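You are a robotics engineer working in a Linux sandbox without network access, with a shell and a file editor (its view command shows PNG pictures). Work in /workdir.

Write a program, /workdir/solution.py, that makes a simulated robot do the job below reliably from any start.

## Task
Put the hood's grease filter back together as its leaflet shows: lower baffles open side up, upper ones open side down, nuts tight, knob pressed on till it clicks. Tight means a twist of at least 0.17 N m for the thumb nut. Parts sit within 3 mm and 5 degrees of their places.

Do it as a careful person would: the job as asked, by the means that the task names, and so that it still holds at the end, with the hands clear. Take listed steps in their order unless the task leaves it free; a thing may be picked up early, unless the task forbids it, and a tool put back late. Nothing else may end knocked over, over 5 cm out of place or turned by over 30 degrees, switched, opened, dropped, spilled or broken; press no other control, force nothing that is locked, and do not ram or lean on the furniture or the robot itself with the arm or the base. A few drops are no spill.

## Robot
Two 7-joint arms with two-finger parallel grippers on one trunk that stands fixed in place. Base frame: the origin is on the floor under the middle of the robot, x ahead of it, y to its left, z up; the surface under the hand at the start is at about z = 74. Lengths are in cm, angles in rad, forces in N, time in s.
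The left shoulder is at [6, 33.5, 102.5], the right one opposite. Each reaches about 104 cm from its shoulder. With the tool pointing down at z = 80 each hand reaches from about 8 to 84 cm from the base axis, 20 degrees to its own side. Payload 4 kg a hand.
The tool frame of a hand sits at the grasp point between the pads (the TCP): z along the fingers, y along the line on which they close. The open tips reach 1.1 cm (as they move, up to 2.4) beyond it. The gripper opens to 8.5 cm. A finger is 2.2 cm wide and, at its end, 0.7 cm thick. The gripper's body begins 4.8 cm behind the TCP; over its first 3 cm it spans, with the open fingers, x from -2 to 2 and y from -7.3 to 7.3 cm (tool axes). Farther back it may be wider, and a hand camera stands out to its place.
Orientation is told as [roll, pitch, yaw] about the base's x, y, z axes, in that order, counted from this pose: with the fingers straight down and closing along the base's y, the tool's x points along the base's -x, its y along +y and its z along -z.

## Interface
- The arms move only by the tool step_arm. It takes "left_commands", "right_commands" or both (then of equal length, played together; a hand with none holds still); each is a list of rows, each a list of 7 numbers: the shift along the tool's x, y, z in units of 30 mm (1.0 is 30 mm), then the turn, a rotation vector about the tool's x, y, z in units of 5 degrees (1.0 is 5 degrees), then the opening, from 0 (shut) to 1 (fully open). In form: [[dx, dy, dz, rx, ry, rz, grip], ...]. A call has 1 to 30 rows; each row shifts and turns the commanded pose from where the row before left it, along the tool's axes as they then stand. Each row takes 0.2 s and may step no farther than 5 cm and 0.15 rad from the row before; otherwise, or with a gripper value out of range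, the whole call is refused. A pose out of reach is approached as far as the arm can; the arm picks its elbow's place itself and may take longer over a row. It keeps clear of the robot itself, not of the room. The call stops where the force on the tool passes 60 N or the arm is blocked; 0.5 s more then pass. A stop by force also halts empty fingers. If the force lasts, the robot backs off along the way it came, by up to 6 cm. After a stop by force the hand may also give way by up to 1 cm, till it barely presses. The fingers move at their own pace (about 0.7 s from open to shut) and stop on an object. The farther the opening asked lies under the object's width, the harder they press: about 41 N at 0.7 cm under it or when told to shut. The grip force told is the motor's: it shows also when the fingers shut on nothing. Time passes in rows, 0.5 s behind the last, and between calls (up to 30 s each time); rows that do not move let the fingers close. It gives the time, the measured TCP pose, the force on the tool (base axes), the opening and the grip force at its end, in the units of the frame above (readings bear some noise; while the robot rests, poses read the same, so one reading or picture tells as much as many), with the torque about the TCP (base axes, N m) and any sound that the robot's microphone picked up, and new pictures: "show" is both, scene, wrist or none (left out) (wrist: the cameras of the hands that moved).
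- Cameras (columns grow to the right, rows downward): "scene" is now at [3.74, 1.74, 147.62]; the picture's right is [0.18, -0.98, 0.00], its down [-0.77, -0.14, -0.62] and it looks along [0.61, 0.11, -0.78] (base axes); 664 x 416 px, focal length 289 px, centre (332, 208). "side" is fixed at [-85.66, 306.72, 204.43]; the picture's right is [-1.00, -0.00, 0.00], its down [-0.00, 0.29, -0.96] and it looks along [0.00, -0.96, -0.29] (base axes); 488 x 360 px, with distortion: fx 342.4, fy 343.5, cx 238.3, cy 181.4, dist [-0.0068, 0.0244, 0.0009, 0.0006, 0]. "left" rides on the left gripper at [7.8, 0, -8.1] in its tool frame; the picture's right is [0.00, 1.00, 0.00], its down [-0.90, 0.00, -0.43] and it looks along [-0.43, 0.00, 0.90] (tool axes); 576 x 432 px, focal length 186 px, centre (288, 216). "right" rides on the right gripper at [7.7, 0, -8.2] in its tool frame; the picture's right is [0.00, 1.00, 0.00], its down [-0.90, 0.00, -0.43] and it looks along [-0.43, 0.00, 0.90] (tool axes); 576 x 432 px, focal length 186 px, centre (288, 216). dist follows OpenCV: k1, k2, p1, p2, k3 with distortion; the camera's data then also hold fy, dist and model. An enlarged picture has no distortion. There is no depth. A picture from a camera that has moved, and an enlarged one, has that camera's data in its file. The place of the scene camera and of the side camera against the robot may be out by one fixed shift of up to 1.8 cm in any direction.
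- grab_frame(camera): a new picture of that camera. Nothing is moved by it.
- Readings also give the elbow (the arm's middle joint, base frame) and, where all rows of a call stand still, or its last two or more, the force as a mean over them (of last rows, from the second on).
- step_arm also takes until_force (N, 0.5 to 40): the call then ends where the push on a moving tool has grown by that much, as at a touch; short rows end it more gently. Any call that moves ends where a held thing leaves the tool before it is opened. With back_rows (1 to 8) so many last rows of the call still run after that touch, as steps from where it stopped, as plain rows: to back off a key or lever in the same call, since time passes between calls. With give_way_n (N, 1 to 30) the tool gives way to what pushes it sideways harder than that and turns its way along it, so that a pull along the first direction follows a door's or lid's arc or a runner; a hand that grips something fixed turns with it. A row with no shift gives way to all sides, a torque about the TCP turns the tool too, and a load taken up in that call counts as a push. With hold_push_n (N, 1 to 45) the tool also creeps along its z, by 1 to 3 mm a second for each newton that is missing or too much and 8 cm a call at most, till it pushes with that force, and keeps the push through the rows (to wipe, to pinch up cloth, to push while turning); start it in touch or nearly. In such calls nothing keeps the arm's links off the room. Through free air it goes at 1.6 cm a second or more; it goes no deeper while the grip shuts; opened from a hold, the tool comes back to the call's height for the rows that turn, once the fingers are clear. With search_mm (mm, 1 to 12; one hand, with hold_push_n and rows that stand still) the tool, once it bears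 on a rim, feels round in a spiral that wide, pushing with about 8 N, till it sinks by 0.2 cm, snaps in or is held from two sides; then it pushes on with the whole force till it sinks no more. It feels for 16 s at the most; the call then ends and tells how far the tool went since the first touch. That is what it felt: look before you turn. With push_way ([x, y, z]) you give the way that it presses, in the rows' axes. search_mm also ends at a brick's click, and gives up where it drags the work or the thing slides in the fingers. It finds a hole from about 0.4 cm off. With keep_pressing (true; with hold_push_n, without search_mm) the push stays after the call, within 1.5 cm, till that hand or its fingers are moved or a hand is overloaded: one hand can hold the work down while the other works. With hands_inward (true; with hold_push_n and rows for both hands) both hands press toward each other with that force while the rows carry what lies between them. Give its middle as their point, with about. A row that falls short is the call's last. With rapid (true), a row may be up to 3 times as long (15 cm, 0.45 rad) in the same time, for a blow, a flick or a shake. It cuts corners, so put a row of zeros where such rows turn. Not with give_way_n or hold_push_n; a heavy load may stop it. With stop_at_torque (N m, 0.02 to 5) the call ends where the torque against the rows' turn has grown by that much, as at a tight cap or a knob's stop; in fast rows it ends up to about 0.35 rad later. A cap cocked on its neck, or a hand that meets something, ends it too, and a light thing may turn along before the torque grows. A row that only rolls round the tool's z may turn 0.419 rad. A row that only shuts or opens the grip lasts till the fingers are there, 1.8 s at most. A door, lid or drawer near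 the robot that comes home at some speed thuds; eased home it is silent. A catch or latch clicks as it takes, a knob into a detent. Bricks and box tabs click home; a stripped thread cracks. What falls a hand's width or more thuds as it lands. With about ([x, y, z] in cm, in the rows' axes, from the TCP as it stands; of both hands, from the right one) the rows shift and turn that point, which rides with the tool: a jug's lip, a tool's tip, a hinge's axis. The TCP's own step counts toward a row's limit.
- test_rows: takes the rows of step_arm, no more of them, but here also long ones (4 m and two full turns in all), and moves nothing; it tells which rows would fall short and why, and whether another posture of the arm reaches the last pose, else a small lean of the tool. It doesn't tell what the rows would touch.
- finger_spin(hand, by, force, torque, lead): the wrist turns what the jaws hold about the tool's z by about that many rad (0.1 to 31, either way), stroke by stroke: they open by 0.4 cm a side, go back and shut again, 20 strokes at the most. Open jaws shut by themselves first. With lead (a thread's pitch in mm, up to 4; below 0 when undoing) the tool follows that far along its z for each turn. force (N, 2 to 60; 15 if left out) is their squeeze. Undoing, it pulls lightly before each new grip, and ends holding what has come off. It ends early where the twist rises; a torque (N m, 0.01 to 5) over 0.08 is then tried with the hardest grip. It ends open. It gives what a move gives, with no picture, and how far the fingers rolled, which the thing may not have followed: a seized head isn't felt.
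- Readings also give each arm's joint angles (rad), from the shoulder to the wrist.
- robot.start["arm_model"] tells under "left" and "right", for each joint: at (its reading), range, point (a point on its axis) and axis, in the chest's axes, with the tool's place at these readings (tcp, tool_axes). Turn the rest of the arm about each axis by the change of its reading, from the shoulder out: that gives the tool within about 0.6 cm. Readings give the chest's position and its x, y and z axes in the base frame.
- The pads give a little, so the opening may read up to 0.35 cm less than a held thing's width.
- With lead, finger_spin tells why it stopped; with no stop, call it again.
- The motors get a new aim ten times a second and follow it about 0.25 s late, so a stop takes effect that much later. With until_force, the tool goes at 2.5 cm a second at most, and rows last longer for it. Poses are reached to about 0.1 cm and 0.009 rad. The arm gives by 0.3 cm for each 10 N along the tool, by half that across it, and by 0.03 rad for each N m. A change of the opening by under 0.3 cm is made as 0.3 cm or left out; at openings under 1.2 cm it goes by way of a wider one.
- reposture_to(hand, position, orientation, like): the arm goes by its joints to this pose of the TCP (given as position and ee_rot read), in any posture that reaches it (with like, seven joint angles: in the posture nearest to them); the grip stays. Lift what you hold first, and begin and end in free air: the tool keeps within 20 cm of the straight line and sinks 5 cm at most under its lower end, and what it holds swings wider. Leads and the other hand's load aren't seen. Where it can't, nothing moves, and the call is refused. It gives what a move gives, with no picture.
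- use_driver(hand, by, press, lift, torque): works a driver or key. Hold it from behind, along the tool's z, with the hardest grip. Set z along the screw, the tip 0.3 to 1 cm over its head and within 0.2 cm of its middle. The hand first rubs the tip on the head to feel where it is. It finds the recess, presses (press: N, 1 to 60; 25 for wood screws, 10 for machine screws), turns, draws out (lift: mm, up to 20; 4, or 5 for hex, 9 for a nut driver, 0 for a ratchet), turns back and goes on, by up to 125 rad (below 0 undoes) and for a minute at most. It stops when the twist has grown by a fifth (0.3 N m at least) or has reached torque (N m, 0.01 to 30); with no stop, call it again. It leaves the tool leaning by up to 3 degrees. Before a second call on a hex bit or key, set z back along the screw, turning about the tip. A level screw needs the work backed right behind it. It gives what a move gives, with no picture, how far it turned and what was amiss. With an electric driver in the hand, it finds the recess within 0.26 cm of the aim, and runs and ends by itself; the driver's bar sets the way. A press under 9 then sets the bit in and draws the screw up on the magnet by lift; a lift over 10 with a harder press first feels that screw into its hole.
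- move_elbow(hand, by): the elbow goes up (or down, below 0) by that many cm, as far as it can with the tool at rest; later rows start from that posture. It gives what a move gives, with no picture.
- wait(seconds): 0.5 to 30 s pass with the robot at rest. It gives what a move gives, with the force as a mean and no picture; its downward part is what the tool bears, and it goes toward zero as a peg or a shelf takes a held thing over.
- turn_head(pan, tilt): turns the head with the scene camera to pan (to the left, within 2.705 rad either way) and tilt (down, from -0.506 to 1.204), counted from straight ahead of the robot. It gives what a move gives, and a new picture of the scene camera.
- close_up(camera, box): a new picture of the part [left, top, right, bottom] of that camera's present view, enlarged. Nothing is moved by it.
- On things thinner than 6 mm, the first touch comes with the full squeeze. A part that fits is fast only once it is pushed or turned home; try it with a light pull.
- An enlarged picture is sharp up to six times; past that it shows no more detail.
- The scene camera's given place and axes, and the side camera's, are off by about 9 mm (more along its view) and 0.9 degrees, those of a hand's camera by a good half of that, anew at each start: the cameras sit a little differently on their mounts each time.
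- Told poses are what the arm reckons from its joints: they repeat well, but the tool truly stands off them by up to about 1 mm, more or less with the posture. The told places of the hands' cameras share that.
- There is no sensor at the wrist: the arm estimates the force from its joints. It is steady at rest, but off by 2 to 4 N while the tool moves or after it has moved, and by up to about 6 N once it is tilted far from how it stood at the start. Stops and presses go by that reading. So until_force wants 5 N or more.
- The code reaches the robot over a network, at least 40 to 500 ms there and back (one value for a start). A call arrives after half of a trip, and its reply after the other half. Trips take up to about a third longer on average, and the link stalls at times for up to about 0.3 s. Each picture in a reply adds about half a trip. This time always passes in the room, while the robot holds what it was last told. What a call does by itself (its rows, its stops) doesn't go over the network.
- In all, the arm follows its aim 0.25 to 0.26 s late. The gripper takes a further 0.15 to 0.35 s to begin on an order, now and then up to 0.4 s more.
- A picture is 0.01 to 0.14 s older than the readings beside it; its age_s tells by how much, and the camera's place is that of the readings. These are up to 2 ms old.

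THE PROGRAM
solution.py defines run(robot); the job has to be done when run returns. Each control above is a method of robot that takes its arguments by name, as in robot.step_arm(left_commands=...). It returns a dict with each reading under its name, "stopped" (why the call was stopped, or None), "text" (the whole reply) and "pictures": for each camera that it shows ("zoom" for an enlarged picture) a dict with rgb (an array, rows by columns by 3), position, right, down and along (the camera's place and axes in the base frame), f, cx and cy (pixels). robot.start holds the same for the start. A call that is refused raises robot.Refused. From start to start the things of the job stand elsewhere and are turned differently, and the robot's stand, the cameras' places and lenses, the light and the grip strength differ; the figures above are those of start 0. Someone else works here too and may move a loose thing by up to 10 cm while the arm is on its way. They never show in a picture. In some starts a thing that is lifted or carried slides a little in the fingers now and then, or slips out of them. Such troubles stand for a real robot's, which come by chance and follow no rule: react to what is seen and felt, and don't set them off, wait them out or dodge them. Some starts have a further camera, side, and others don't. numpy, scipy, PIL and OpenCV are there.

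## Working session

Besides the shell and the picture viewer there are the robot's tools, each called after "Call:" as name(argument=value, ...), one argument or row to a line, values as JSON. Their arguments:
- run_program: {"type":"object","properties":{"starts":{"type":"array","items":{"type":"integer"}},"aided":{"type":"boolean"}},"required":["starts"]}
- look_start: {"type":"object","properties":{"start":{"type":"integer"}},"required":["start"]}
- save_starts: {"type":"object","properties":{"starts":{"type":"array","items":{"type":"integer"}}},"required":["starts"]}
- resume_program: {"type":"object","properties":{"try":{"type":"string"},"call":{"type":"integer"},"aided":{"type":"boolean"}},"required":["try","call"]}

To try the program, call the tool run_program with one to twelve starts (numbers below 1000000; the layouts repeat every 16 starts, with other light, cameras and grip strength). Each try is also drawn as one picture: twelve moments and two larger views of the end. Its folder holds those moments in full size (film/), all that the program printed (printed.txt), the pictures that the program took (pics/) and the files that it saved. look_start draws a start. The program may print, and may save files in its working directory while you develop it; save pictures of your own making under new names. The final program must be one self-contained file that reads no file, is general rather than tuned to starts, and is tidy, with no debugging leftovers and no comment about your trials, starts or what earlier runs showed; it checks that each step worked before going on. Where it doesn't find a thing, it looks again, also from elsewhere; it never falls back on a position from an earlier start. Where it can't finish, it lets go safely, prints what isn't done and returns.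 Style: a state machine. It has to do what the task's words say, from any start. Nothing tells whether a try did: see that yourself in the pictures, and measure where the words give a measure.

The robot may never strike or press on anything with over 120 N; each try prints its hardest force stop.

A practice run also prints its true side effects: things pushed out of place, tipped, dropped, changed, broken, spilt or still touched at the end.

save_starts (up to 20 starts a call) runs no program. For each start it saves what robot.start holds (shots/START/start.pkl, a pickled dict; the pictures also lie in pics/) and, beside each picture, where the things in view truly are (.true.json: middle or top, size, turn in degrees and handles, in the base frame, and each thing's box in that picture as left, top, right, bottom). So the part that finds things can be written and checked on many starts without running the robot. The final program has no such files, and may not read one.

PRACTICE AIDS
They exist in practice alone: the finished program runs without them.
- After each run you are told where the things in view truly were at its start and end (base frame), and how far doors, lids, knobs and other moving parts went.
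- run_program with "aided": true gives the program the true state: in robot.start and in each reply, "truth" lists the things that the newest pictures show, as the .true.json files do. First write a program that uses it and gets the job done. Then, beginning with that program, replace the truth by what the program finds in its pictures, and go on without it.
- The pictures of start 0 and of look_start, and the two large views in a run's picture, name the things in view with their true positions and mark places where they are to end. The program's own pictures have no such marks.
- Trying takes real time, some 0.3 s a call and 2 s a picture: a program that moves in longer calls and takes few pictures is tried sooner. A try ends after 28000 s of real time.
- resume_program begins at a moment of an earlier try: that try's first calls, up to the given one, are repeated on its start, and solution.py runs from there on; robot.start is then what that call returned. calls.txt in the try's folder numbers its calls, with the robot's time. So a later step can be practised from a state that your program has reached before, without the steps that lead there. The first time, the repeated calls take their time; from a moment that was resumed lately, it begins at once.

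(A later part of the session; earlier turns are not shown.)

```bash
cd /workdir && cat src/d_survey.py
```

```text
# ------------------------------------------------------------------ finding the loose parts

def log_colour(rgb):
    """Red and blue against green, and brightness, as logarithms: a colour cast only shifts them."""
    logs = np.log(np.asarray(rgb, np.float32) + 4)
    return np.stack([logs[..., 0] - logs[..., 1], logs[..., 2] - logs[..., 1], logs.mean(axis=-1)], axis=-1)


def wood_tint(frame, view):
    """The board's colour in this camera, as it shows through the empty frame."""
    points = placed(frame.pose, [(x, y, 0) for x in np.arange(-4, 4, 0.4) for y in np.arange(-8, 8, 0.4)])
    columns, rows = np.rint(view.project(points[view.sees(points, [frame])])).astype(int).T
    return np.median(log_colour(view.rgb[rows, columns]), axis=0)[:2]


def tipped_over(shape, upright, tip):
    """The pose of a part that is turned about its middle by this rotation vector and rests on the same ground."""
    axes = turn(tip) @ upright[:3, :3]
    position = upright[:3, 3] - axes[:, 2] * shape.height / 2
    return pose((*position[:2], upright[2, 3] - (shape.points @ axes[2]).min()), axes)


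class Bench:
    """The table and the board on it. The leaflets stand right behind the board."""

    def __init__(self, board_outline, table_outline):
        centre, size, degrees = cv2.minAreaRect(np.float32(board_outline))
        quarters = int(round(degrees / 90))
        self.pose = level((*centre, BOARD_Z), np.radians(degrees - 90 * quarters))
        self.half_size = x, y = np.roll(size, quarters) / 2
        self.board = Thing(Shape([(-x, x, -y, y, TABLE_Z - BOARD_Z, 0)]), self.pose)
        self.surroundings = Thing(Shape([(-80, x + 2, -80, 80, TABLE_Z - BOARD_Z - 5, TABLE_Z - BOARD_Z),
                                         (x + 2, x + 12, -80, 80, -5, 40)]), self.pose)
        outline = np.concatenate([table_outline, self.board.points()[:, :2]])
        in_front = (outline - centre) @ self.pose[:2, 0] < x + 2
        self.table_edges = ConvexHull(outline[in_front]).equations

    def beyond_table(self, points):
        return (points[..., :2] @ self.table_edges[:, :2].T + self.table_edges[:, 2]).max(axis=-1)

    def beyond_board(self, points):
        return (abs(placed(inv(self.pose), points)[..., :2]) - self.half_size).max(axis=-1)

    def outward(self, point):
        """The way across the board's nearest edge."""
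        local = placed(inv(self.pose), point)[:2]
        axis = (abs(local) - self.half_size).argmax()
        return np.sign(local[axis]) * self.pose[:3, axis]

    def rests(self, shape, where):
        """The ways in which a part may lie about there: on the board, on the table, or tipped over the edge."""
        flat = level((*where[:2, 3], BOARD_Z), yaw_of(where))
        beyond, overhang = self.beyond_board(flat[:3, 3]), self.beyond_board(placed(flat, shape.points))
        rests = [flat] * int(beyond < 1) + [raised(flat, TABLE_Z - BOARD_Z)] * int(beyond > -1)
        if overhang.min() < 1.5 and beyond > -1:
            hinge = np.cross(UP, self.outward(flat[:3, 3]))
            rests += [tipped_over(shape, raised(flat, TABLE_Z - BOARD_Z), angle * hinge)
                      for angle in ((1.0, 1.5) if shape.round else (0.15, 0.3, 0.45))]
        return rests

    def free_spots(self, part, obstacles, room):
        """Level places for the part that are this far from all obstacles, the nearest first."""
        shape, grid = part.shape, np.arange(-30, 30.1, 1.5)
        middles = part.position + [(x, y, 0) for x in grid for y in grid]
        reach = shape.half_length - shape.half_width
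        spots = []
        for yaw in {yaw_of(part.pose), np.pi / 2} if reach > 1 else {0}:
            spine = middles[:, None] + np.outer(np.linspace(-reach, reach, int(reach) + 1), turn(yaw * UP)[:, 0])
            beyond = self.beyond_board(spine)
            on_board = beyond.max(axis=1) < -shape.half_width - 1
            free = on_board | (beyond.min(axis=1) > shape.half_width + 2.5)
            free &= self.beyond_table(spine).max(axis=1) < -shape.half_width - 2
            spine[..., 2] = np.where(on_board, BOARD_Z, TABLE_Z)[:, None]
            for thing in obstacles:
                gaps = thing.distance(spine[free].reshape(-1, 3) + UP).reshape(-1, spine.shape[1])
                free[free] = gaps.min(axis=1) > shape.half_width + room
            spots += [level(middle, yaw) for middle in spine[free].mean(axis=1)]
        return sorted(spots, key=lambda spot: norm(spot[:2, 3] - part.position[:2]))


class Plan:
    """The table from above, put together from views and sorted by material."""

    CELL, CORNER, CELLS = 0.25, np.array([20.0, -68.0]), (544, 288)
    TINTS = {"wood": (0, 0), "table": (-0.24, 0.06), "steel": (-0.11, 0.19), "brass": (0.1, -0.6)}

    def __init__(self, tinted_views):
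        rows, columns = np.indices(self.CELLS)
        self.ground = self.place(np.stack([columns, rows], axis=-1))
        colour, steepest = np.zeros((*self.CELLS, 3), np.float32), np.zeros(self.CELLS)
        for view, tint in tinted_views:
            coarse = self.ground[::4, ::4]
            seen = cv2.erode(np.uint8(view.sees(coarse.reshape(-1, 3))).reshape(coarse.shape[:2]), None)
            sight = view.camera[:3, 3] - self.ground
            steep = sight[..., 2] / norm(sight, axis=2) * np.kron(seen, np.ones((4, 4)))
            flat = cv2.remap(view.rgb, np.float32(view.project(self.ground)), None, cv2.INTER_LINEAR)
            here = log_colour(cv2.GaussianBlur(flat, (0, 0), 0.7)) - [*tint, 0]
            here[..., 2] -= np.median(here[steep > 0.7][:, 2])
            colour[steep > steepest] = here[steep > steepest]
            steepest = np.maximum(steep, steepest)
        nearest = norm(colour[..., None, :2] - np.array(list(self.TINTS.values())), axis=3).argmin(axis=2)
        self.masks = {name: (nearest == k) & (steepest > 0.5) for k, name in enumerate(self.TINTS)}
        self.masks["black"] = (colour[..., 2] < -0.7) & (colour[..., 1] > 0.05) & (steepest > 0.5)
        self.masks["steel"] &= ~self.masks["black"]

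    def place(self, cells):
        flat = self.CORNER + self.CELL * np.asarray(cells)
        return np.concatenate([flat, np.full_like(flat[..., :1], BOARD_Z + 0.5)], axis=-1)

    def patch(self, material, joined_over):
        """Points of the material's largest patch, with gaps of that width bridged."""
        mask = cv2.morphologyEx(np.uint8(self.masks[material]), cv2.MORPH_OPEN, np.ones((5, 5)))
        bridge = np.ones((int(joined_over / self.CELL),) * 2)
        _, labels, stats, _ = cv2.connectedComponentsWithStats(cv2.dilate(mask, bridge))
        if len(stats) < 2:
            raise Trouble(f"the {material} was not found")
        return self.ground[(labels == 1 + stats[1:, cv2.CC_STAT_AREA].argmax()) & (mask > 0)][:, :2]

    def keep(self, cells):
        self.masks = {name: mask & cells for name, mask in self.masks.items()}

    def around(self, where, length, width):
        """The cells outside of a rectangle."""
        local = abs(placed(inv(where), self.ground))
        return (local[..., 0] > length / 2) | (local[..., 1] > width / 2)

    def find(self, mask, shape, least):
        """Scores and poses of the mask's patches that have this shape's size, best first."""
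        length, width = 2 * shape.half_length - 0.2, 2 * shape.half_width - 0.1
        reach = np.arange(-length / 2 - 1.5, length / 2 + 1.6, self.CELL)
        x, y = np.meshgrid(reach - reach.mean(), reach - reach.mean())
        yaws = [0.0] if shape.round else np.radians(np.arange(-88, 92, 4))
        kernels = []
        for yaw in yaws:
            beyond = np.maximum(abs(x * np.cos(yaw) + y * np.sin(yaw)) - length / 2,
                                abs(y * np.cos(yaw) - x * np.sin(yaw)) - width / 2)
            inside, border = beyond <= 0, (beyond > 0.3) & (beyond < 1.0)
            kernels.append(inside / inside.sum() - 0.6 * border / border.sum())
        mask, found = np.float32(mask), []
        while True:
            scores = np.stack([cv2.filter2D(mask, -1, k, borderType=cv2.BORDER_CONSTANT) for k in kernels])
            k, row, column = np.unravel_index(scores.argmax(), scores.shape)
            if scores[k, row, column] < least:
                return found
            found.append((scores[k, row, column], level(self.place((column, row)), yaws[k])))
            mask *= self.around(found[-1][1], length + 1.5, width + 1.2)


def best_fit(guesses, view, others, enough=0.85):
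    """Of the guesses (a thing and its spread each), the one that suits the picture best, and how well."""
    best, best_share = None, -1
    for thing, spread in guesses:
        seen, share = fit(thing, view, spread, others)
        if share > best_share + 0.02:
            best, best_share = seen, share
        if share > enough:
            break
    return best, best_share


def usual_guesses(shape, where, bench):
    """The part lying about there on the bench, right way up or tipped over the board's edge."""
    for rest in bench.rests(shape, where):
        tipped = tilt_of(rest) > 0.1
        if shape.round:
            spread = (0.7, 0.7, 0.6, 0.2, 0.2, 0) if tipped else (0.8, 0.8, 0.08, 0, 0, 0)
        else:
            spread = (0.7, 0.5, 0.2, 0.06, 0.02, 0.04) if tipped else (0.7, 0.5, 0.08, 0.005, 0.005, 0.04)
        yield Thing(shape, rest), spread


def fallen_guesses(shape, where, bench):
    """The part lying about there as it may after a fall: on other things, on its side or upside down."""
    ground = bench.rests(shape, where)[0]
    if not shape.round:
        for height in (0.3, 1.3, 2.3, 3.3):
            yield Thing(shape, raised(ground, height)), (1.2, 1.2, 0.4, 0.12, 0.06, 0.12)
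        return
    postures = [(0, 0), (0, np.pi), *((bearing, tilt) for bearing in np.arange(6) * np.pi / 3 for tilt in (0.8, 1.5))]
    for bearing, tilt in postures:
        yield Thing(shape, tipped_over(shape, ground, turn(bearing * UP)[:, 1] * tilt)), (1, 1, 1, 0.25, 0.25, 0)


def identify(part, view, bench, others, guesses=usual_guesses):
    """What a part is and how it lies that was seen only roughly, and how well that suits the picture."""
    if part.shape not in (LOWER, UPPER):
        return best_fit(guesses(part.shape, part.pose, bench), view, others)
    # An open channel shows all the edges of a closed back and more, so a near tie means open side up.
    lower, upper = (best_fit(guesses(shape, part.pose, bench), view, others) for shape in (LOWER, UPPER))
    return lower if lower[1] > upper[1] - 0.06 else upper


def loose_parts(tinted_views, bench, frame):
    """The parts that lie about the frame, roughly placed."""
    plan = Plan(tinted_views)
    open_ground = (bench.beyond_table(plan.ground) < -0.7) & plan.around(frame.pose, 22.5, 28)
    plan.keep(open_ground)
    parts = []
    for material, shape, least in (("steel", LOWER, 0.4), ("black", BAR, 0.5)):
        for _, where in plan.find(plan.masks[material], shape, least):
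            view = min((view for view, _ in tinted_views), key=lambda view: norm(view.camera[:3, 3] - where[:3, 3]))
            parts.append(identify(Thing(shape, where), view, bench, [frame])[0])
            open_ground &= plan.around(parts[-1].pose, 2 * shape.half_length + 2.5, 2 * shape.half_width + 2.5)
    open_ground &= placed(inv(bench.pose), plan.ground)[..., 0] < bench.half_size[0] - 1.5
    singles = [Plan([entry]) for entry in tinted_views]
    for material, shape, most in (("brass", NUT, 5), ("black", KNOB, 1)):
        spots = [spot for single in singles for spot in single.find(single.masks[material] & open_ground, shape, 0.25)]
        kept = []
        for _, where in sorted(spots, key=lambda spot: -spot[0]):
            if all(norm(where[:2, 3] - other.position[:2]) > 2.3 for other in kept):
                kept.append(Thing(shape, bench.rests(shape, where)[0]))
        parts += kept[:most]
    return parts
```

```bash
cd /workdir && cat src/e_arm.py src/f_grips.py
```

```text
# ------------------------------------------------------------------ the arms

FULL_OPENING = 8.53
TIP = 2.4
DOWNWARD = np.diag([1.0, -1.0, -1.0])


def hand_pose(tips, heading, lean=0.0):
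    """The TCP's pose with the fingertips here, the camera toward the heading and the fingers leaning that way."""
    return pose(tips, turn(heading * UP) @ turn([0, -lean, 0]) @ DOWNWARD) @ pose([0, 0, -TIP])


def tips_of(tool):
    return placed(tool, [0, 0, TIP])


def drawn_back(tool, length):
    return tool @ pose([0, 0, -length])


def swing_and_heading(tool):
    """The tool's lean from straight down as a rotation vector, and its heading once that lean is undone."""
    axis = np.array([tool[1, 2], -tool[0, 2], 0])
    swing = axis / max(norm(axis), 1e-9) * np.arccos(np.clip(-tool[2, 2], -1, 1))
    return swing, np.arctan2(tool[1, 0] + tool[0, 1], tool[0, 0] - tool[1, 1])


class Arm:
    """One arm: it keeps track of the commanded pose and turns target poses into rows."""

    REACH, WRIST_LENGTH, ROLL_RANGE, LEAN_RANGE, ELBOW_ROOM = 72.5, 31.0, 2.55, 1.1, 42.0

    def __init__(self, robot, name):
        self.robot, self.name = robot, name
        self.side = 1 if name == "left" else -1
        self.shoulder = np.array([6, 33.5 * self.side, 102.5])
        self.reply = robot.start
        self.aim, self.opening = self.tool, min(self.width, FULL_OPENING)
        self.mount_error, self.wood_tint = np.eye(4), None
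        self.camera_mount = inv(self.tool) @ View(robot.start["pictures"][name], np.eye(4), None).told

    def reading(self, name):
        return self.reply[f"{self.name}_{name}"]

    @property
    def tool(self):
        axes = Rotation.from_euler("xyz", self.reading("ee_rot")).as_matrix() @ np.diag([-1, 1, -1])
        return pose(self.reading("position"), axes)

    @property
    def width(self):
        return self.reading("gripper_width")

    def bearing(self, tool):
        return np.arctan2(tool[1, 3] - self.shoulder[1], tool[0, 3] - self.shoulder[0])

    def roll(self, tool, near=0.0):
        """The heading against the arm's own direction, which is about what the last joint takes."""
        return near + wrapped(swing_and_heading(tool)[1] - self.bearing(tool) - near)

    def stretch(self, tool):
        return norm(placed(tool, [0, 0, -self.WRIST_LENGTH]) - self.shoulder)

    def strain(self, *tools):
        """How awkward the worst of these poses is; infinite if one is out of reach."""
        stretches, roll = [self.stretch(tool) for tool in tools], max(abs(self.roll(tool)) for tool in tools)
        lean = max(np.arccos(np.clip(-tool[2, 2], -1, 1)) for tool in tools)
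        if min(stretches) < 30 or max(stretches) > self.REACH or roll > self.ROLL_RANGE or lean > self.LEAN_RANGE:
            return np.inf
        crossing = max(0, *(-self.side * tool[1, 3] for tool in tools))
        return (max(stretches) / self.REACH) ** 12 + (roll / self.ROLL_RANGE) ** 4 + crossing / 15

    def within_reach(self, tool):
        """The pose, moved toward the shoulder as far as needed."""
        while self.stretch(tool) > self.REACH - 1 and norm(self.shoulder[:2] - tool[:2, 3]) > 30:
            tool = pose((self.shoulder - tool[:3, 3]) * [0.01, 0.01, 0]) @ tool
        return tool

    def path(self, targets, stride):
        """Poses through the targets, with the tips on straight lines and the roll kept off its limit."""
        roll = self.roll(self.aim, near=-self.side * self.reading("joint angles")[6])
        stops = []
        for tool in (self.aim, *targets):
            straight_on = not stops or abs(self.roll(tool, near=roll) - roll) < 0.5
            roll = self.roll(tool, near=roll if straight_on else 0)
            stops.append(np.r_[tips_of(tool), swing_and_heading(tool)[0], self.bearing(tool) + roll])
        poses = []
        for start, end in zip(stops, stops[1:]):
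            step = end - start
            count = int(max(norm(step[:3]) / stride, (norm(step[3:6]) + abs(step[6])) / 0.12)) + 1
            poses += [pose(at[:3], turn(at[3:6])) @ hand_pose((0, 0, 0), at[6])
                      for at in np.linspace(start, end, count + 1)[1:]]
        return poses

    def play(self, poses, **options):
        """Runs the rows through these poses. Tells whether they ended at a touch that was asked for."""
        steps = [inv(a) @ b for a, b in zip([self.aim, *poses], poses)]
        rows = [[*map(float, step[:3, 3] / 3), *map(float, np.degrees(turn_vector(step)) / 5),
                 float(self.opening / FULL_OPENING)] for step in steps]
        self.reply = self.robot.step_arm(**{f"{self.name}_commands": rows}, **options)
        stopped = self.reply["stopped"]
        self.aim = self.tool if stopped or "hold_push_n" in options else poses[-1]
        if stopped and "as much as was asked" not in stopped:
            raise Trouble(stopped)
        if norm(self.tool[:3, 3] - self.aim[:3, 3]) > 1:
            self.aim = self.tool
            raise Trouble(f"the {self.name} arm fell short of its aim")
        return bool(stopped)

    def move(self, *targets, stride=3.5, rest=0, **options):
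        """Moves through the targets. Tells whether a touch that was asked for ended the move."""
        poses = self.path(targets, stride)
        poses += poses[-1:] * rest
        for part in np.array_split(poses, -(-len(poses) // (30 if options else 20))):
            if self.play(list(part), **options):
                return True
            if self.side * self.reading("elbow")[1] > self.ELBOW_ROOM and self.tool[2, 3] > BOARD_Z + 7:
                self.raise_elbow()
        return False

    def settle(self, target):
        """Moves to the target through free air, and corrects the aim if it has drifted."""
        self.move(target, stride=1.5, rest=1)
        shift, twist = tips_of(self.tool) - tips_of(target), turn_vector(self.tool @ inv(target))
        if abs(shift).max() > 0.07 or abs(twist).max() > 0.007:
            self.aim = self.tool
            self.play([target] * 2)

    def set_opening(self, opening):
        self.opening = opening
        self.play([self.aim])

    def raise_elbow(self):
        self.reply = self.robot.move_elbow(hand=self.name, by=15)

    def spin(self, **options):
        """Turns what is between the jaws, stroke by stroke. Gives the reason why that stopped, if any."""
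        self.reply = self.robot.finger_spin(hand=self.name, **options)
        self.aim, self.opening = self.tool, self.width
        return self.reply["stopped"] or ""

    def look(self, points=None):
        """A picture from the hand's camera, enlarged to these points if there are any."""
        if points is None:
            picture = self.robot.grab_frame(camera=self.name)["pictures"][self.name]
        else:
            picture = self.robot.close_up(camera=self.name, box=self.box_round(points))["pictures"]["zoom"]
        return View(picture, self.mount_error, Thing(gripper_shape(round(self.width, 1)), self.tool))

    def box_round(self, points):
        whole = View(self.robot.start["pictures"][self.name], np.eye(4), None)
        whole.camera = self.tool @ self.camera_mount @ self.mount_error
        pixels = np.clip(whole.project(points), 0, whole.size)
        low, high = pixels.min(axis=0), pixels.max(axis=0)
        size = whole.size * np.clip(1.1 * ((high - low) / whole.size).max(), 0.2, 1)
        corner = np.clip((low + high - size) / 2, 0, whole.size - size)
        return [int(round(value)) for value in (*corner, *(corner + size))]

    def look_at(self, thing, margin):
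        corners = np.array(list(itertools.product(SIDES, SIDES, [0]))) * margin
        return self.look((thing.points()[::5, None] + corners).reshape(-1, 3))

    def viewpoint(self, point, distance, heading=0.0, lean=0.3):
        """The pose from which the camera sees the point clear of the fingers."""
        tool = hand_pose((0, 0, 0), heading, lean)
        camera = tool @ self.camera_mount
        sight = camera[:3, :3] @ [0, -0.31, 0.95]
        return self.within_reach(pose(point - distance * sight - camera[:3, 3]) @ tool)


# ------------------------------------------------------------------ choosing a grip

CARRY_Z = BOARD_Z + 5.3
APPROACH = 4.5


@dataclass
class Grip:
    """A way to hold a part: the TCP's pose in the part's axes, the width between the pads, and the opening
    with which the fingers come down."""
    hold: np.ndarray
    width: float
    opening: float
    cost: float = 0.0

    @property
    def release(self):
        return max(self.width + 0.5, 1.25)


def long_grips(shape):
    """Across the part, or by one flange of an open channel where there is no room beside it."""
    bands = [(0, 2 * shape.half_width, 0)] + [(1.42 * s, 0.15, 1.5) for s in SIDES if shape is LOWER]
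    leans = [(0.2, 0), (0.35, 0.2), (0.5, 0.6)]
    shifts = [(0, 0), (2.5, 1), (-2.5, 1), (4.5, 2.5), (-4.5, 2.5)]
    heights = [(0.22, 0), (0.5, 0.5)] if shape is BAR else [(0.35, 0), (0.65, 0.5)]
    rooms = [(1.3, 0), (0.7, 0.4)]
    for (side, width, a), (lean, b), (shift, c), (height, d), (room, e) in itertools.product(
            bands, leans, shifts, heights, rooms):
        hold = hand_pose((shift, side, height + 1.1 * np.sin(lean)), 0, lean)
        yield Grip(hold, width, max(width + room, 1.25), a + b + c + d + e)


def round_grips(shape, tipped=False):
    """Round the waist, from above. A part that has tipped over is also taken aslant and off its axis."""
    leans = (0, -0.25, -0.5, 0.25, 0.5, 0.8, 1.05) if tipped else (0,)
    shifts = (0, 0.35, -0.35, 0.7, -0.7) if tipped else (0,)
    depths = [(0.6 if shape is NUT else 0.8, 0), (0.35, 0.8)]
    for lean, shift, (depth, cost), room in itertools.product(leans, shifts, depths, (1.3, 0.7)):
        hold = hand_pose((0, 0, shape.height - 0.45), 0, lean) @ pose([shift, 0, depth])
        width = 2 * shape.half_width
        yield Grip(hold, width, width + room, cost + abs(shift) + abs(lean) + 1.3 - room)


def is_tipped(part):
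    return part.shape.round and tilt_of(part.pose) > 0.25


def spins(part):
    """The poses that mean the same for a part that is alike when turned about its own axis."""
    if part.shape.round and not is_tipped(part):
        return [level(part.position, yaw) for yaw in np.arange(16) * np.pi / 8]
    uphill = np.arctan2(part.pose[2, 1], part.pose[2, 0]) if part.shape.round else 0
    return [part.pose @ level((0, 0, 0), uphill + yaw) for yaw in (0, np.pi)]


def at_carry_height(tool, hold):
    """The tool's pose, raised till the held part passes over everything on the bench."""
    return raised(tool, max(CARRY_Z - (tool @ inv(hold))[2, 3], 1.5))


def hand_clears(tool, opening, things, gap=0.1):
    hand = Thing(gripper_shape(round(opening, 1), with_camera=True), tool)
    near = (thing for thing in things if thing.distance([tool[:3, 3]])[0] < 24)
    return all(hand.gap(thing) > gap for thing in near)


def choose_grip(arms, part, targets, things):
    """The arm, the grip, and the part's poses before and after, for the easiest way to bring the part to one
    of the targets (a cost and a pose each). None if there is no way."""
    things = [thing for thing in things if thing is not part]
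    starts, ways = spins(part), []
    for grip in round_grips(part.shape, is_tipped(part)) if part.shape.round else long_grips(part.shape):
        for arm in arms:
            def strain(where):
                tool = where @ grip.hold
                return arm.strain(tool, drawn_back(tool, APPROACH), at_carry_height(tool, grip.hold))
            picks = [(strain(start), start) for start in starts]
            puts = [(cost + strain(target), target) for cost, target in targets]
            ways += [(grip.cost + a + b, arm, grip, start, target) for a, start in picks for b, target in puts]
    known = {}

    def clear(where, grip, opening):
        key = id(where), id(grip), opening
        if key not in known:
            known[key] = hand_clears(where @ grip.hold, opening, things)
        return known[key]

    for cost, arm, grip, start, target in sorted(ways, key=lambda way: way[0]):
        if cost == np.inf:
            return None
        if clear(target, grip, grip.release) and clear(start, grip, grip.opening):
            return arm, grip, start, target
```

```bash
cd /workdir; ls dev runs | head -80; cat dev/build.py; cat dev/x2.py; cat dev/tr.sh
```

```text
dev:
base0.py
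base1.py
build.py
cal010.pkl
geo.py
geo_cams.pkl
hooks.py
lib.py
meas.py
mont.py
mounts.py
show.py
t1.py
t2.py
t3.py
t4.py
t5.py
t6.py
t7.py
tr.sh
vis0.py
x1.py
x2.py

runs:
002_start3
003_start3
004_start3
005_start3
006_start3
007_start3
008_start3
009_start3
010_start0
010_start10
010_start11
010_start2
010_start4
010_start6
010_start7
010_start8
011_start3
012_start3
013_start0
013_start8
import sys,glob
parts=sorted(glob.glob('/workdir/src/*.py'))
a=sys.argv[1:]
if a and a[0]=='clean': text=''.join(open(f).read() for f in parts)
else:
    text=''.join(open(f).read() for f in parts)+''.join('\n\n'+open(f).read() for f in a)+open('/workdir/dev/hooks.py').read()
compile(text,'solution.py','exec'); open('/workdir/solution.py','w').write(text); print(len(text.split('\n')),'lines')
_seats = leaflet_seats
def leaflet_seats(side):
    seats = [s for s in _seats(side) if s.shape not in (LOWER, UPPER)]
    return seats[:3] + seats[5:]
#!/bin/bash
# compact trace: tr.sh RUN FROM TO
sed -n "${2:-1},${3:-9999}p" runs/$1/trace.txt | sed -E 's/ step_a//; s/\| ?stopped: .*//; s/the commanded pose.*//; s/stopped in row ([0-9]+) \([a-z ]+\): the force on the tool changed by as much as was asked; /TOUCH\1/; s/ ey=[-0-9.]+ j7=[-0-9.]+//; s/, /,/g; s/until_force/uf/; s/ g=0\.[0-9]//; s/(-?)0\.0([],])/0\2/g' | cut -c1-${W:-170}
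```

```bash
cd /workdir && for r in 013_start0 013_start8; do echo == $r; grep -n "^state\|Trouble\|height\|stray\|over seat\|grip " runs/$r/trace.txt | grep -v "step_arm" | cut -c1-130; done
```

```text
== 013_start0
1:state prepare
36:state survey
67:state choose
68:state pick_up
72:grip clamp bar right 0 1.78 [ 56.2 -28.4  75.2]
81:state set_down
87:state choose
88:state pick_up
92:grip clamp bar left 0 1.78 [36.7 16.5 74. ]
101:state set_down
107:state choose
108:state pick_up
112:grip thumb nut left 0.0 2.461133912304118 [43.3 20.  74. ]
120:state set_down
126:state choose
127:state draw_frame
140:state choose
141:state pick_up
145:grip clamp bar right 0.2 1.78 [69.4  1.6 77.4]
154:state insert
163:height -0.01
165:state check_seat
169:stray 0.1 0.963855421686747
170:state choose
171:state pick_up
175:grip clamp bar left 0 1.78 [51.7  1.8 77.5]
184:state insert
193:height 0.02
195:state check_seat
199:stray 0.25 0.9552238805970149
200:state choose
201:state pick_up
207:grip thumb nut right 1.3 2.461133912304118 [ 42.7 -10.4  74. ]
217:state set_down
223:state choose
224:state pick_up
229:grip thumb nut right 0.0 2.461133912304118 [ 69.3 -10.   78.2]
238:state start_thread
245:height 0.59
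248:height 0.51
249:state tighten
254:state check_nut
259:over seat [-0.01  0.04  0.09] 0.001
260:state choose
261:state pick_up
264:grip thumb nut left 0.0 2.461133912304118 [51.7 13.5 78.3]
274:state start_thread
281:height 0.57
284:height 0.49
285:state tighten
290:state check_nut
295:over seat [ 0.01 -0.04  0.07] 0.007
296:state choose
297:state pick_up
300:grip knob right 0.0 2.2987155965795854 [60.2 -9.8 77.4]
311:state insert
320:height 0.22
322:state check_seat
324:state choose
325:state press_knob
329:over seat [0.   0.03 0.11] 0.003
333:Trouble: the right arm fell short of its aim
334:state recover
337:state choose
338:state press_knob
342:over seat [-0.02  0.   -0.01] 0.002
343:state choose
344:state return_frame
357:state finish
== 013_start8
1:state prepare
36:state survey
71:state choose
72:state pick_up
75:grip clamp bar left 0 1.78 [59.8 28.8 75.2]
84:state set_down
90:state choose
91:state pick_up
97:grip thumb nut left 1.3 2.461133912304118 [ 46.5 -17.1  74. ]
109:state set_down
115:state choose
116:state pick_up
120:grip knob right 0.0 2.2987155965795854 [45.8 -7.4 74. ]
130:state set_down
136:state choose
137:state draw_frame
148:state choose
149:state pick_up
154:grip clamp bar right 0.2 1.78 [69.7 -1.1 77.4]
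165:state insert
175:height 0.01
177:state check_seat
181:stray 0.08 0.9523809523809523
182:state choose
183:state pick_up
187:grip clamp bar left 0 1.78 [52.1 -1.2 77.4]
199:state insert
209:height -0.1
211:state check_seat
215:stray 0.18 0.9382716049382716
216:state choose
217:state pick_up
220:grip thumb nut right 0.0 2.461133912304118 [ 69.8 -12.8  78.3]
230:state start_thread
237:height 0.67
240:height 0.61
241:state tighten
246:state check_nut
251:over seat [-0.02  0.02  0.11] 0.002
252:state choose
253:state pick_up
257:grip thumb nut left 0.0 2.461133912304118 [52.  10.5 78.3]
266:state start_thread
274:height 0.63
277:height 0.55
278:state tighten
283:state check_nut
288:over seat [ 0.01 -0.03  0.11] 0.01
289:state choose
290:state pick_up
293:grip knob right 0.0 2.2987155965795854 [ 60.8 -12.8  77.4]
302:state insert
311:height 0.18
313:state check_seat
315:state choose
316:state press_knob
320:over seat [-0.01  0.01  0.14] 0.002
324:Trouble: the right arm fell short of its aim
325:state recover
328:state choose
329:state press_knob
333:over seat [-0.02  0.    0.04] 0.003
334:state choose
335:state return_frame
346:state finish
```

```bash
cd /workdir && W=260 dev/tr.sh 013_start0 224 360; cat dev/hooks.py
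```

```text
state pick_up
  [158] t=292.6 r n=2  p=[42.81,-8.01,84.18] r=[0,-0.485,-1.571] F=[0.3,-0.5,0.8] w=2.92 
  [159] t=295.8 r n=11  p=[40.32,-5.75,84.36] r=[0.218,-0.072,-2.452] F=[0.4,-0.4,0.7] w=5.05 
  [160] t=298.5 r n=11  p=[38.35,-3.98,83.78] r=[-0.004,0.147,3.138] F=[0,0,2.2] w=5.05 
    fit#73 v43 NUT q=0.96 at [44.87,-4.421,73.99,0,0,0] d=[-0.13,-0.421,-0.01,0,0,0]
grip thumb nut right 0.0 2.461133912304118 [ 69.3 -10.   78.2]
  [162] t=301.3 r n=9  p=[44.93,-4.44,81.26] r=[-0.004,-0.005,-2.751] F=[-0.8,0,0.7] w=3.73 
    fit#74 v44 NUT q=1.00 at [44.834,-4.438,74.009,0,0,0.393] d=[-0.04,-0.003,0.019,0,0,0]
  [164] t=302.7 r n=3  p=[44.97,-4.41,78.58] r=[-0.004,-0.005,-2.751] F=[-0.5,1.0,1.3] w=3.73 
  [165] t=303.6 r n=2  p=[44.8,-4.46,78.56] r=[-0.001,0.005,-2.75] F=[-0.7,0.5,0.9] w=3.73 
  [166] t=305.0 r n=4 {'uf': 9} p=[44.77,-4.44,76.8] r=[-0.001,0.003,-2.75] F=[-0.5,0.7,2.1] w=3.73 
  [167] t=306.1 r n=1  p=[44.75,-4.44,76.8] r=[-0.001,0.003,-2.75] F=[-0.6,0.6,2.4] w=2.48 g=40.6 
  [168] t=307.9 r n=6  p=[44.73,-4.49,83.26] r=[-0.001,0.003,-2.75] F=[-0.1,1.4,0.1] w=2.48 g=40.6 
  [169] t=312.1 r n=18  p=[69.23,-10.04,83.34] r=[0.002,0,-0.93] F=[0.2,0.9,0.8] w=2.48 g=41.1 
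state start_thread
    fit#75 v45 NUT q=0.97 at [69.174,-9.934,80.52,-0.005,0.001,2.212] d=[0.119,-0.013,-0.07,0.001,0.004,0]
    fit#76 v46 FRAME q=0.81 at [60.501,1.762,75.175,-0.001,0.001,-0.007] d=[-0.042,0.128,-0.025,-0.001,0.001,-0.001]
  [172] t=314.6 r n=4  p=[69.29,-9.94,83.28] r=[0.005,-0.002,-0.487] F=[-0.4,-0.3,1.0] w=2.48 g=40.7 
  [173] t=315.5 r n=2  p=[69.32,-9.93,82.23] r=[0.005,-0.002,-0.489] F=[-1.2,0.9,0.7] w=2.48 g=41.0 
  [174] t=316.5 r n=2  p=[69.33,-9.98,82.25] r=[0,0.007,-0.489] F=[0.9,0.8,0.6] w=2.48 g=40.8 
  [175] t=318.6 r n=8 {'uf': 6} p=[69.36,-9.96,81.71] r=[0,0.005,-0.488] F=[-0.6,-0.6,2.1] w=2.48 g=41.1 TOUCH8
height 0.59
  [176] t=322.7 r n=17 {'hold_push_n': 5} p=[69.15,-9.98,81.67] r=[-0.002,-0.002,-2.868] F=[2.4,-0.3,5.3] w=2.48 g=41.1 
  [177] t=326.8 r n=17 {'hold_push_n': 5} p=[69.27,-9.86,81.63] r=[0.005,0.003,1.04] F=[-0.5,-1.5,3.6] w=2.48 g=40.7 
height 0.51
state tighten
  [178] t=386.2 r finger n=0 {'by': 31,'force': 15,'torque': 0.24,'lead': 1} p=[69.22,-9.96,81.41] r=[0.012,0.009,0.52] F=[-0.4,-0.5,0.4] w=3.75 fingers rolled: 13.09 | strokes: 5
  [179] t=445.7 r finger n=0 {'by': 31,'force': 15,'torque': 0.24,'lead': 1} p=[68.99,-9.96,81.34] r=[0.005,0.005,0.515] F=[-0.8,0.1,1.3] w=3.73 fingers rolled: 12.566 | strokes: 5
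  [180] t=497.8 r finger n=0 {'by': 31,'force': 15,'torque': 0.24,'lead': 1} p=[69.0,-9.95,81.25] r=[0.005,-0.012,3.115] F=[-0.1,0.2,1.7] w=3.73 fingers rolled: 7.418 | strokes: 5 
  [181] t=498.6 r n=1  p=[69.0,-9.95,81.24] r=[0.007,-0.012,3.115] F=[0,0.3,1.7] w=3.73 
state check_nut
  [182] t=499.4 r n=1  p=[68.99,-9.99,84.29] r=[0.007,-0.014,3.115] F=[-0.4,0.7,-0.3] w=3.73 
  [183] t=502.9 r n=15  p=[69.25,-9.91,83.7] r=[0.002,0,-1.92] F=[-0.3,-0.4,2.0] w=3.73 
    fit#77 v47 FRAME q=0.72 at [60.379,1.804,75.207,0,0.001,-0.014] d=[-0.122,0.041,0.007,0,0.001,-0.007]
    fit#78 v48 NUT q=0.98 at [69.02,-9.881,78.424,0.001,0.001,-0.014] d=[-0.006,0.039,-0.107,0,0.001,0]
over seat [-0.01  0.04  0.09] 0.001
state choose
state pick_up
  [186] t=507.6 r n=16  p=[37.52,0.67,83.71] r=[0.002,0.152,-3.138] F=[-0.4,0.1,2.2] w=5.05 
    fit#79 v49 NUT q=0.93 at [44.157,0.96,73.993,0,0,0] d=[-0.093,0.21,-0.007,0,0,0]
grip thumb nut left 0.0 2.461133912304118 [51.7 13.5 78.3]
  [188] t=511.5 r n=14  p=[35.05,-37.12,106.41] r=[0.002,0.002,3.14] F=[0.1,1.3,2.1] w=5.05 
  [189] t=515.8 l n=17  p=[44.06,1.02,81.31] r=[-0.004,-0.003,2.36] F=[-0.3,-1.8,0] w=3.73 
    fit#80 v50 NUT q=0.97 at [44.174,0.922,73.971,0,0,-0.785] d=[0.039,-0.014,-0.022,0,0,0]
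  [191] t=517.4 l n=3  p=[44.15,1.03,78.53] r=[-0.004,-0.005,2.36] F=[-1.9,-2.2,0.7] w=3.73 
  [192] t=518.3 l n=2  p=[44.15,0.92,78.54] r=[0,0.003,2.351] F=[-1.7,-1.2,1.0] w=3.73 
  [193] t=519.7 l n=4 {'uf': 9} p=[44.12,0.88,76.73] r=[0,0.002,2.351] F=[-1.9,-0.9,0.9] w=3.73 
  [194] t=520.9 l n=1  p=[44.1,0.87,76.72] r=[0,0.002,2.351] F=[-1.8,-0.8,0.8] w=2.45 g=40.5 
  [195] t=522.6 l n=6  p=[44.13,0.93,83.36] r=[0,0.003,2.351] F=[-1.2,-0.9,-0.4] w=2.45 g=41.0 
  [196] t=524.8 l n=8  p=[51.69,13.45,83.27] r=[0.002,0,2.208] F=[-0.7,-2.8,0.5] w=2.45 g=40.7 
state start_thread
    fit#81 v51 NUT q=1.00 at [51.722,13.467,80.527,-0.001,0.005,-0.934] d=[0.006,0.041,0.007,-0.001,0.004,0]
    fit#82 v52 FRAME q=0.78 at [60.41,1.703,75.207,0,0,-0.015] d=[0.032,-0.101,0.007,0,0,-0.001]
  [199] t=528.8 l n=12  p=[51.77,13.42,83.34] r=[-0.002,-0.003,-2.67] F=[-1.8,-1.9,-2.1] w=2.45 g=41.0 
  [200] t=531.8 l n=12  p=[51.81,13.41,83.31] r=[0,0.002,-1.256] F=[-1.0,-1.1,0.3] w=2.45 g=40.5 
  [201] t=532.8 l n=2  p=[51.8,13.42,82.21] r=[0,0.003,-1.258] F=[-2.4,-1.6,1.8] w=2.45 g=40.5 
  [202] t=534.9 l n=8 {'uf': 6} p=[51.81,13.43,81.65] r=[0.002,0.002,-1.26] F=[-2.8,-1.1,1.2] w=2.45 g=40.6 TOUCH8
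height 0.57
  [203] t=539.0 l n=17 {'hold_push_n': 5} p=[51.74,13.47,81.6] r=[-0.003,0.007,2.648] F=[-3.8,-0.8,4.4] w=2.45 g=41.4 
  [204] t=543.1 l n=17 {'hold_push_n': 5} p=[51.84,13.47,81.57] r=[-0.004,0,0.262] F=[-1.4,-1.0,4.2] w=2.45 g=40.7 
height 0.49
state tighten
  [205] t=602.4 l finger n=0 {'by': 31,'force': 15,'torque': 0.24,'lead': 1} p=[51.78,13.47,81.45] r=[0.01,-0.002,-0.792] F=[-1.2,-1.1,0.7] w=3.73 fingers rolled: 13.614 | strokes: 5
  [206] t=661.9 l finger n=0 {'by': 31,'force': 15,'torque': 0.24,'lead': 1} p=[51.9,13.49,81.36] r=[0,-0.011,-0.799] F=[-1.9,-2.9,-1.5] w=3.65 fingers rolled: 12.566 | strokes: 5
  [207] t=712.8 l finger n=0 {'by': 31,'force': 15,'torque': 0.24,'lead': 1} p=[51.83,13.58,81.37] r=[-0.005,0.002,2.517] F=[-1.3,-1.3,-0.7] w=3.65 fingers rolled: 6.964 | strokes: 5 
  [208] t=713.6 l n=1  p=[51.83,13.58,81.37] r=[-0.005,0,2.517] F=[-1.2,-1.3,-0.7] w=3.65 
state check_nut
  [209] t=714.3 l n=1  p=[51.77,13.56,84.43] r=[-0.005,0.002,2.519] F=[-1.8,-1.2,-0.1] w=3.65 
  [210] t=716.1 l n=6  p=[51.78,13.44,83.74] r=[-0.003,0,2.728] F=[-1.1,-1.4,-0.6] w=3.65 
    fit#83 v53 FRAME q=0.72 at [60.466,1.786,75.176,0,0,-0.023] d=[0.055,0.084,-0.024,0,0,-0.008]
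    fit#84 v54 NUT q=1.00 at [51.927,13.546,78.372,-0.001,-0.007,-0.023] d=[0.007,-0.037,-0.134,0,-0.007,0]
over seat [ 0.01 -0.04  0.07] 0.007
state choose
state pick_up
  [213] t=719.3 l n=9  p=[35.82,13.93,83.84] r=[0,0.15,-3.14] F=[-1.1,0.2,-0.5] w=5.05 
    fit#85 v55 KNOB q=1.00 at [43.013,14.196,73.956,0,0,0] d=[0.263,0.196,-0.044,0,0,0]
grip knob right 0.0 2.2987155965795854 [60.2 -9.8 77.4]
  [215] t=723.0 l n=10  p=[34.9,36.83,106.37] r=[-0.002,0.004,-3.136] F=[-2.3,-2.3,-0.8] w=5.05 
  [216] t=727.2 r n=11  p=[39.77,-7.11,93.38] r=[0.003,-0.004,-2.683] F=[0.6,0.1,0.7] w=3.65 
  [217] t=730.5 r n=10  p=[43.13,14.08,81.99] r=[0,-0.004,-2.354] F=[-0.3,-0.1,1.2] w=3.65 
    fit#86 v56 KNOB q=0.94 at [42.926,14.257,73.965,0,0,0.785] d=[-0.018,0.105,0.009,0,0,0]
  [219] t=731.9 r n=3  p=[43.07,14.03,79.23] r=[0,-0.004,-2.354] F=[-0.7,0.1,1.3] w=3.65 
  [220] t=732.9 r n=2  p=[42.93,14.32,79.36] r=[0.005,0.003,-2.354] F=[0.3,-0.5,1.1] w=3.65 
  [221] t=734.2 r n=4 {'uf': 9} p=[42.91,14.29,77.5] r=[0.005,0.003,-2.354] F=[-0.8,-0.2,2.1] w=3.65 
  [222] t=735.4 r n=1  p=[42.91,14.29,77.51] r=[0.005,0.003,-2.354] F=[-0.8,-0.1,2.3] w=2.27 g=40.3 
  [223] t=737.1 r n=6  p=[42.86,14.3,84.06] r=[0.005,0.003,-2.354] F=[-0.4,0,0] w=2.27 g=40.9 
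  [224] t=740.5 r n=14  p=[60.1,-9.86,84.13] r=[0.005,0,-1.597] F=[-0.2,0.3,1.0] w=2.27 g=40.8 
state insert
    fit#87 v57 KNOB q=0.85 at [60.109,-9.867,80.629,-0.006,-0.001,1.545] d=[-0.007,0.008,0.059,0,0.003,0]
    fit#88 v58 FRAME q=0.75 at [60.459,1.85,75.163,0,0,-0.021] d=[-0.008,0.064,-0.037,0,0,0.002]
  [227] t=742.5 r n=3  p=[60.12,-9.8,82.4] r=[0.007,0,-1.597] F=[-0.6,0,2.0] w=2.27 g=40.6 
  [228] t=743.5 r n=2  p=[60.23,-9.77,82.36] r=[-0.003,0.007,-1.588] F=[0.4,0.6,2.3] w=2.27 g=40.8 
    fit#89 v59 KNOB q=0.76 at [60.168,-9.71,78.863,0.005,0,1.554] d=[0.042,0.044,0.004,0,0,0]
    fit#90 v60 FRAME q=0.75 at [60.451,1.878,75.156,0.003,-0.001,-0.021] d=[-0.008,0.028,-0.044,0.003,-0.001,-0.001]
  [231] t=745.3 r n=2  p=[60.32,-9.72,82.13] r=[-0.003,0.007,-1.588] F=[-0.8,0.8,1.3] w=2.27 g=41.2 
  [232] t=747.6 r n=7 {'uf': 7} p=[60.28,-9.75,81.07] r=[-0.003,0.007,-1.588] F=[0.1,0.8,2.6] w=2.27 g=41.1 TOUCH7
height 0.22
  [233] t=748.8 r n=1  p=[60.27,-9.75,81.07] r=[-0.005,0.007,-1.588] F=[0.6,1.2,2.0] w=2.8 
state check_seat
  [234] t=750.3 r n=5  p=[60.28,-9.79,85.05] r=[-0.003,0.007,-1.588] F=[-0.9,0.3,0.7] w=2.8 
state choose
state press_knob
  [235] t=753.9 r n=13  p=[60.21,-9.71,83.75] r=[-0.005,0.002,-2.571] F=[-0.2,-0.5,1.9] w=3.6 
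    fit#91 v61 FRAME q=0.79 at [60.439,1.848,75.194,-0.001,0,-0.022] d=[-0.012,-0.03,-0.006,-0.001,0,-0.001]
    fit#92 v62 KNOB q=0.93 at [60.188,-9.72,77.542,-0.003,0,-0.022] d=[0.002,0.028,-0.092,-0.002,-0.001,0]
over seat [0.   0.03 0.11] 0.003
  [238] t=755.7 r n=2  p=[60.19,-9.72,83.23] r=[-0.005,0.002,-2.571] F=[-0.1,0.2,1.7] w=0.0 g=30.7 
  [239] t=760.2 r n=20 {'hold_push_n': 36} p=[60.25,-9.73,82.4] r=[-0.002,0.005,-2.573] F=[-10.5,-6.8,36.6] w=0.0 g=30.8 heard: snap
  [240] t=761.4 r n=3  p=[60.26,-9.73,82.43] r=[0.002,0.007,-2.573] F=[0,-0.6,6.5] w=0.0 g=30.9 
Trouble: the right arm fell short of its aim
state recover
  [241] t=763.0 r n=1  p=[60.24,-9.72,82.45] r=[-0.002,0.005,-2.571] F=[-0.7,1.7,2.0] w=1.27 
  [242] t=764.1 r n=3  p=[60.18,-9.67,86.2] r=[-0.002,0.007,-2.571] F=[-0.8,0.1,0.5] w=1.27 
state choose
state press_knob
  [243] t=766.3 r n=5  p=[60.1,-9.72,83.54] r=[-0.005,-0.002,-2.571] F=[-0.1,0.1,1.4] w=3.6 
    fit#93 v63 FRAME q=0.80 at [60.464,1.841,75.199,0,0.001,-0.022] d=[0.025,-0.006,-0.001,0,0.001,0]
    fit#94 v64 KNOB q=0.93 at [60.195,-9.752,77.429,-0.002,0.001,-0.022] d=[-0.021,0.003,-0.205,-0.002,0,0]
over seat [-0.02  0.   -0.01] 0.002
state choose
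state return_frame
  [246] t=770.7 r n=14  p=[35.0,-36.95,106.29] r=[-0.005,-0.002,3.136] F=[-0.3,0.5,1.2] w=3.6 
  [247] t=774.6 l n=11  p=[44.81,18.24,94.76] r=[0.12,0.164,2.223] F=[0.6,0.1,-1.4] w=3.25 
  [248] t=777.1 l n=10  p=[51.77,5.12,86.49] r=[0,0.349,1.555] F=[0,-1.5,-0.2] w=3.25 
    fit#95 v65 FRAME q=0.81 at [60.489,1.752,75.095,0,0.002,-0.021] d=[0.027,-0.089,-0.105,0,0.002,0.001]
  [250] t=779.3 l n=5  p=[51.77,3.45,81.9] r=[0,0.349,1.555] F=[-0.3,-0.4,-0.9] w=3.25 
  [251] t=780.3 l n=2  p=[51.81,3.33,81.95] r=[0,0.349,1.546] F=[0,-0.3,-2.2] w=3.25 
  [252] t=781.5 l n=3 {'uf': 9} p=[51.8,2.73,80.24] r=[0,0.349,1.546] F=[-1.6,0,-0.6] w=3.25 
  [253] t=782.7 l n=1  p=[51.75,2.73,80.26] r=[0.002,0.349,1.546] F=[-3.2,0.2,0.9] w=1.8 g=41.1 
  [254] t=787.4 l n=20 {'uf': 30} p=[61.71,2.43,80.25] r=[0.002,0.347,1.565] F=[-4.7,-0.5,-1.7] w=1.8 g=40.5 
  [255] t=788.7 l n=1  p=[61.79,2.44,80.31] r=[0.002,0.347,1.567] F=[-1.9,-2.1,-1.1] w=3.2 
  [256] t=790.1 l n=4  p=[61.71,4.67,86.45] r=[0.002,0.347,1.567] F=[-1.8,-2.1,-3.7] w=3.2 
    fit#96 v66 FRAME q=0.81 at [70.532,1.581,75.116,0,0.001,-0.011] d=[0.027,0.016,-0.084,0,0.001,-0.005]
state finish
  [258] t=795.6 l n=18  p=[35.16,36.93,106.43] r=[-0.004,0.002,-3.14] F=[-2.7,-1.4,-0.8] w=3.2 
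Done: the filter is together.
real time 773 cpu 51


# ---- development hooks
import pickle as _pickle, time as _time, traceback as _tb
_OUT = open('trace.txt', 'w'); _print = print
def print(*a, **k):
    _print(*a, file=_OUT, flush=True)
    if a and str(a[0]).startswith(('CRASH', 'real', 'Done', 'Not done', 'Trouble')): _print(*[str(x)[:160] if not str(a[0]).startswith('CRASH') else x for x in a])
_LOG = dict(views=[], fits=[], notes=[])
def _name(shape):
    return next((k for k, v in globals().items() if v is shape), '?')
def _six(T): return np.round(np.r_[T[:3, 3], turn_vector(T)], 3).tolist()
_look = Arm.look
def _look2(self, *a, **k):
    v = _look(self, *a, **k); v.id = len(_LOG['views'])
    _LOG['views'].append(dict(png=cv2.imencode('.png', v.rgb)[1], told=v.told, fix=self.mount_error.copy(), f=v.focal, c=v.centre + .5, tool=self.tool,
        width=self.width, hand=self.name, clock=self.reply['clock'], call=_REC.n, truth=_REC.truth))
    return v
Arm.look = _look2
_fit = fit
def fit(thing, view, spread, others, *a, **k):
    others = [o for o in others if o is not thing]
    r, q = _fit(thing, view, spread, others, *a, **k)
    _LOG['fits'].append(dict(view=getattr(view, 'id', None), camera=view.camera.copy(), shape=_name(thing.shape), prior=thing.pose.copy(), spread=list(spread), others=[(_name(o.shape), o.pose.copy()) for o in others], result=r.pose.copy(), q=q))
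    print(f"    fit#{len(_LOG['fits'])-1} v{getattr(view,'id',None)} {_name(thing.shape)} q={q:.2f} at {_six(r.pose)} d={_six(inv(thing.pose) @ r.pose)}")
    return r, q
class _Rec:
    def __init__(s, r): s.r = r; s.start = r.start; s.Refused = r.Refused; s.n = 0; s.truth = None
    def __getattr__(s, name):
        def call(**k):
            rep = getattr(s.r, name)(**k); s.n += 1
            if 'truth' in rep: s.truth = rep['truth']
            if name in ('grab_frame', 'close_up'): return rep
            if name == 'test_rows': print(f'  [{s.n}] test', rep['text'][:300].replace('\n', ' | ')); return rep
            h = k.get('hand') or ('left' if 'left_commands' in k else 'right')
            opts = {a: b for a, b in k.items() if not a.endswith('commands') and a != 'hand'}
            extra = [l for l in rep['text'].split('\n') if not l.startswith(('left_', 'right_', 'chest', 'head', 'clock', 'left joints', 'right joints'))]
            print(f"  [{s.n}] t={rep['clock']} {h[0]} {name[:6]} n={len(k.get(h + '_commands', []))} {opts or ''} p={rep[h + '_position']} r={rep[h + '_ee_rot']} F={rep[h + '_contact_force']} w={rep[h + '_gripper_width']} g={rep[h + '_grip_force']} ey={rep[h + '_elbow'][1]} j7={rep[h + '_joint angles'][6]}", ' | '.join(extra))
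            return rep
        return call
_run = run
def run(robot):
    global _REC
    _REC = _Rec(robot); t = _time.time()
    try: _run(_REC)
    except Exception: print('CRASH', _tb.format_exc())
    finally:
        _pickle.dump(_LOG, open('log.pkl', 'wb')); print('real time', round(_time.time() - t), 'cpu', round(_time.process_time()))
```

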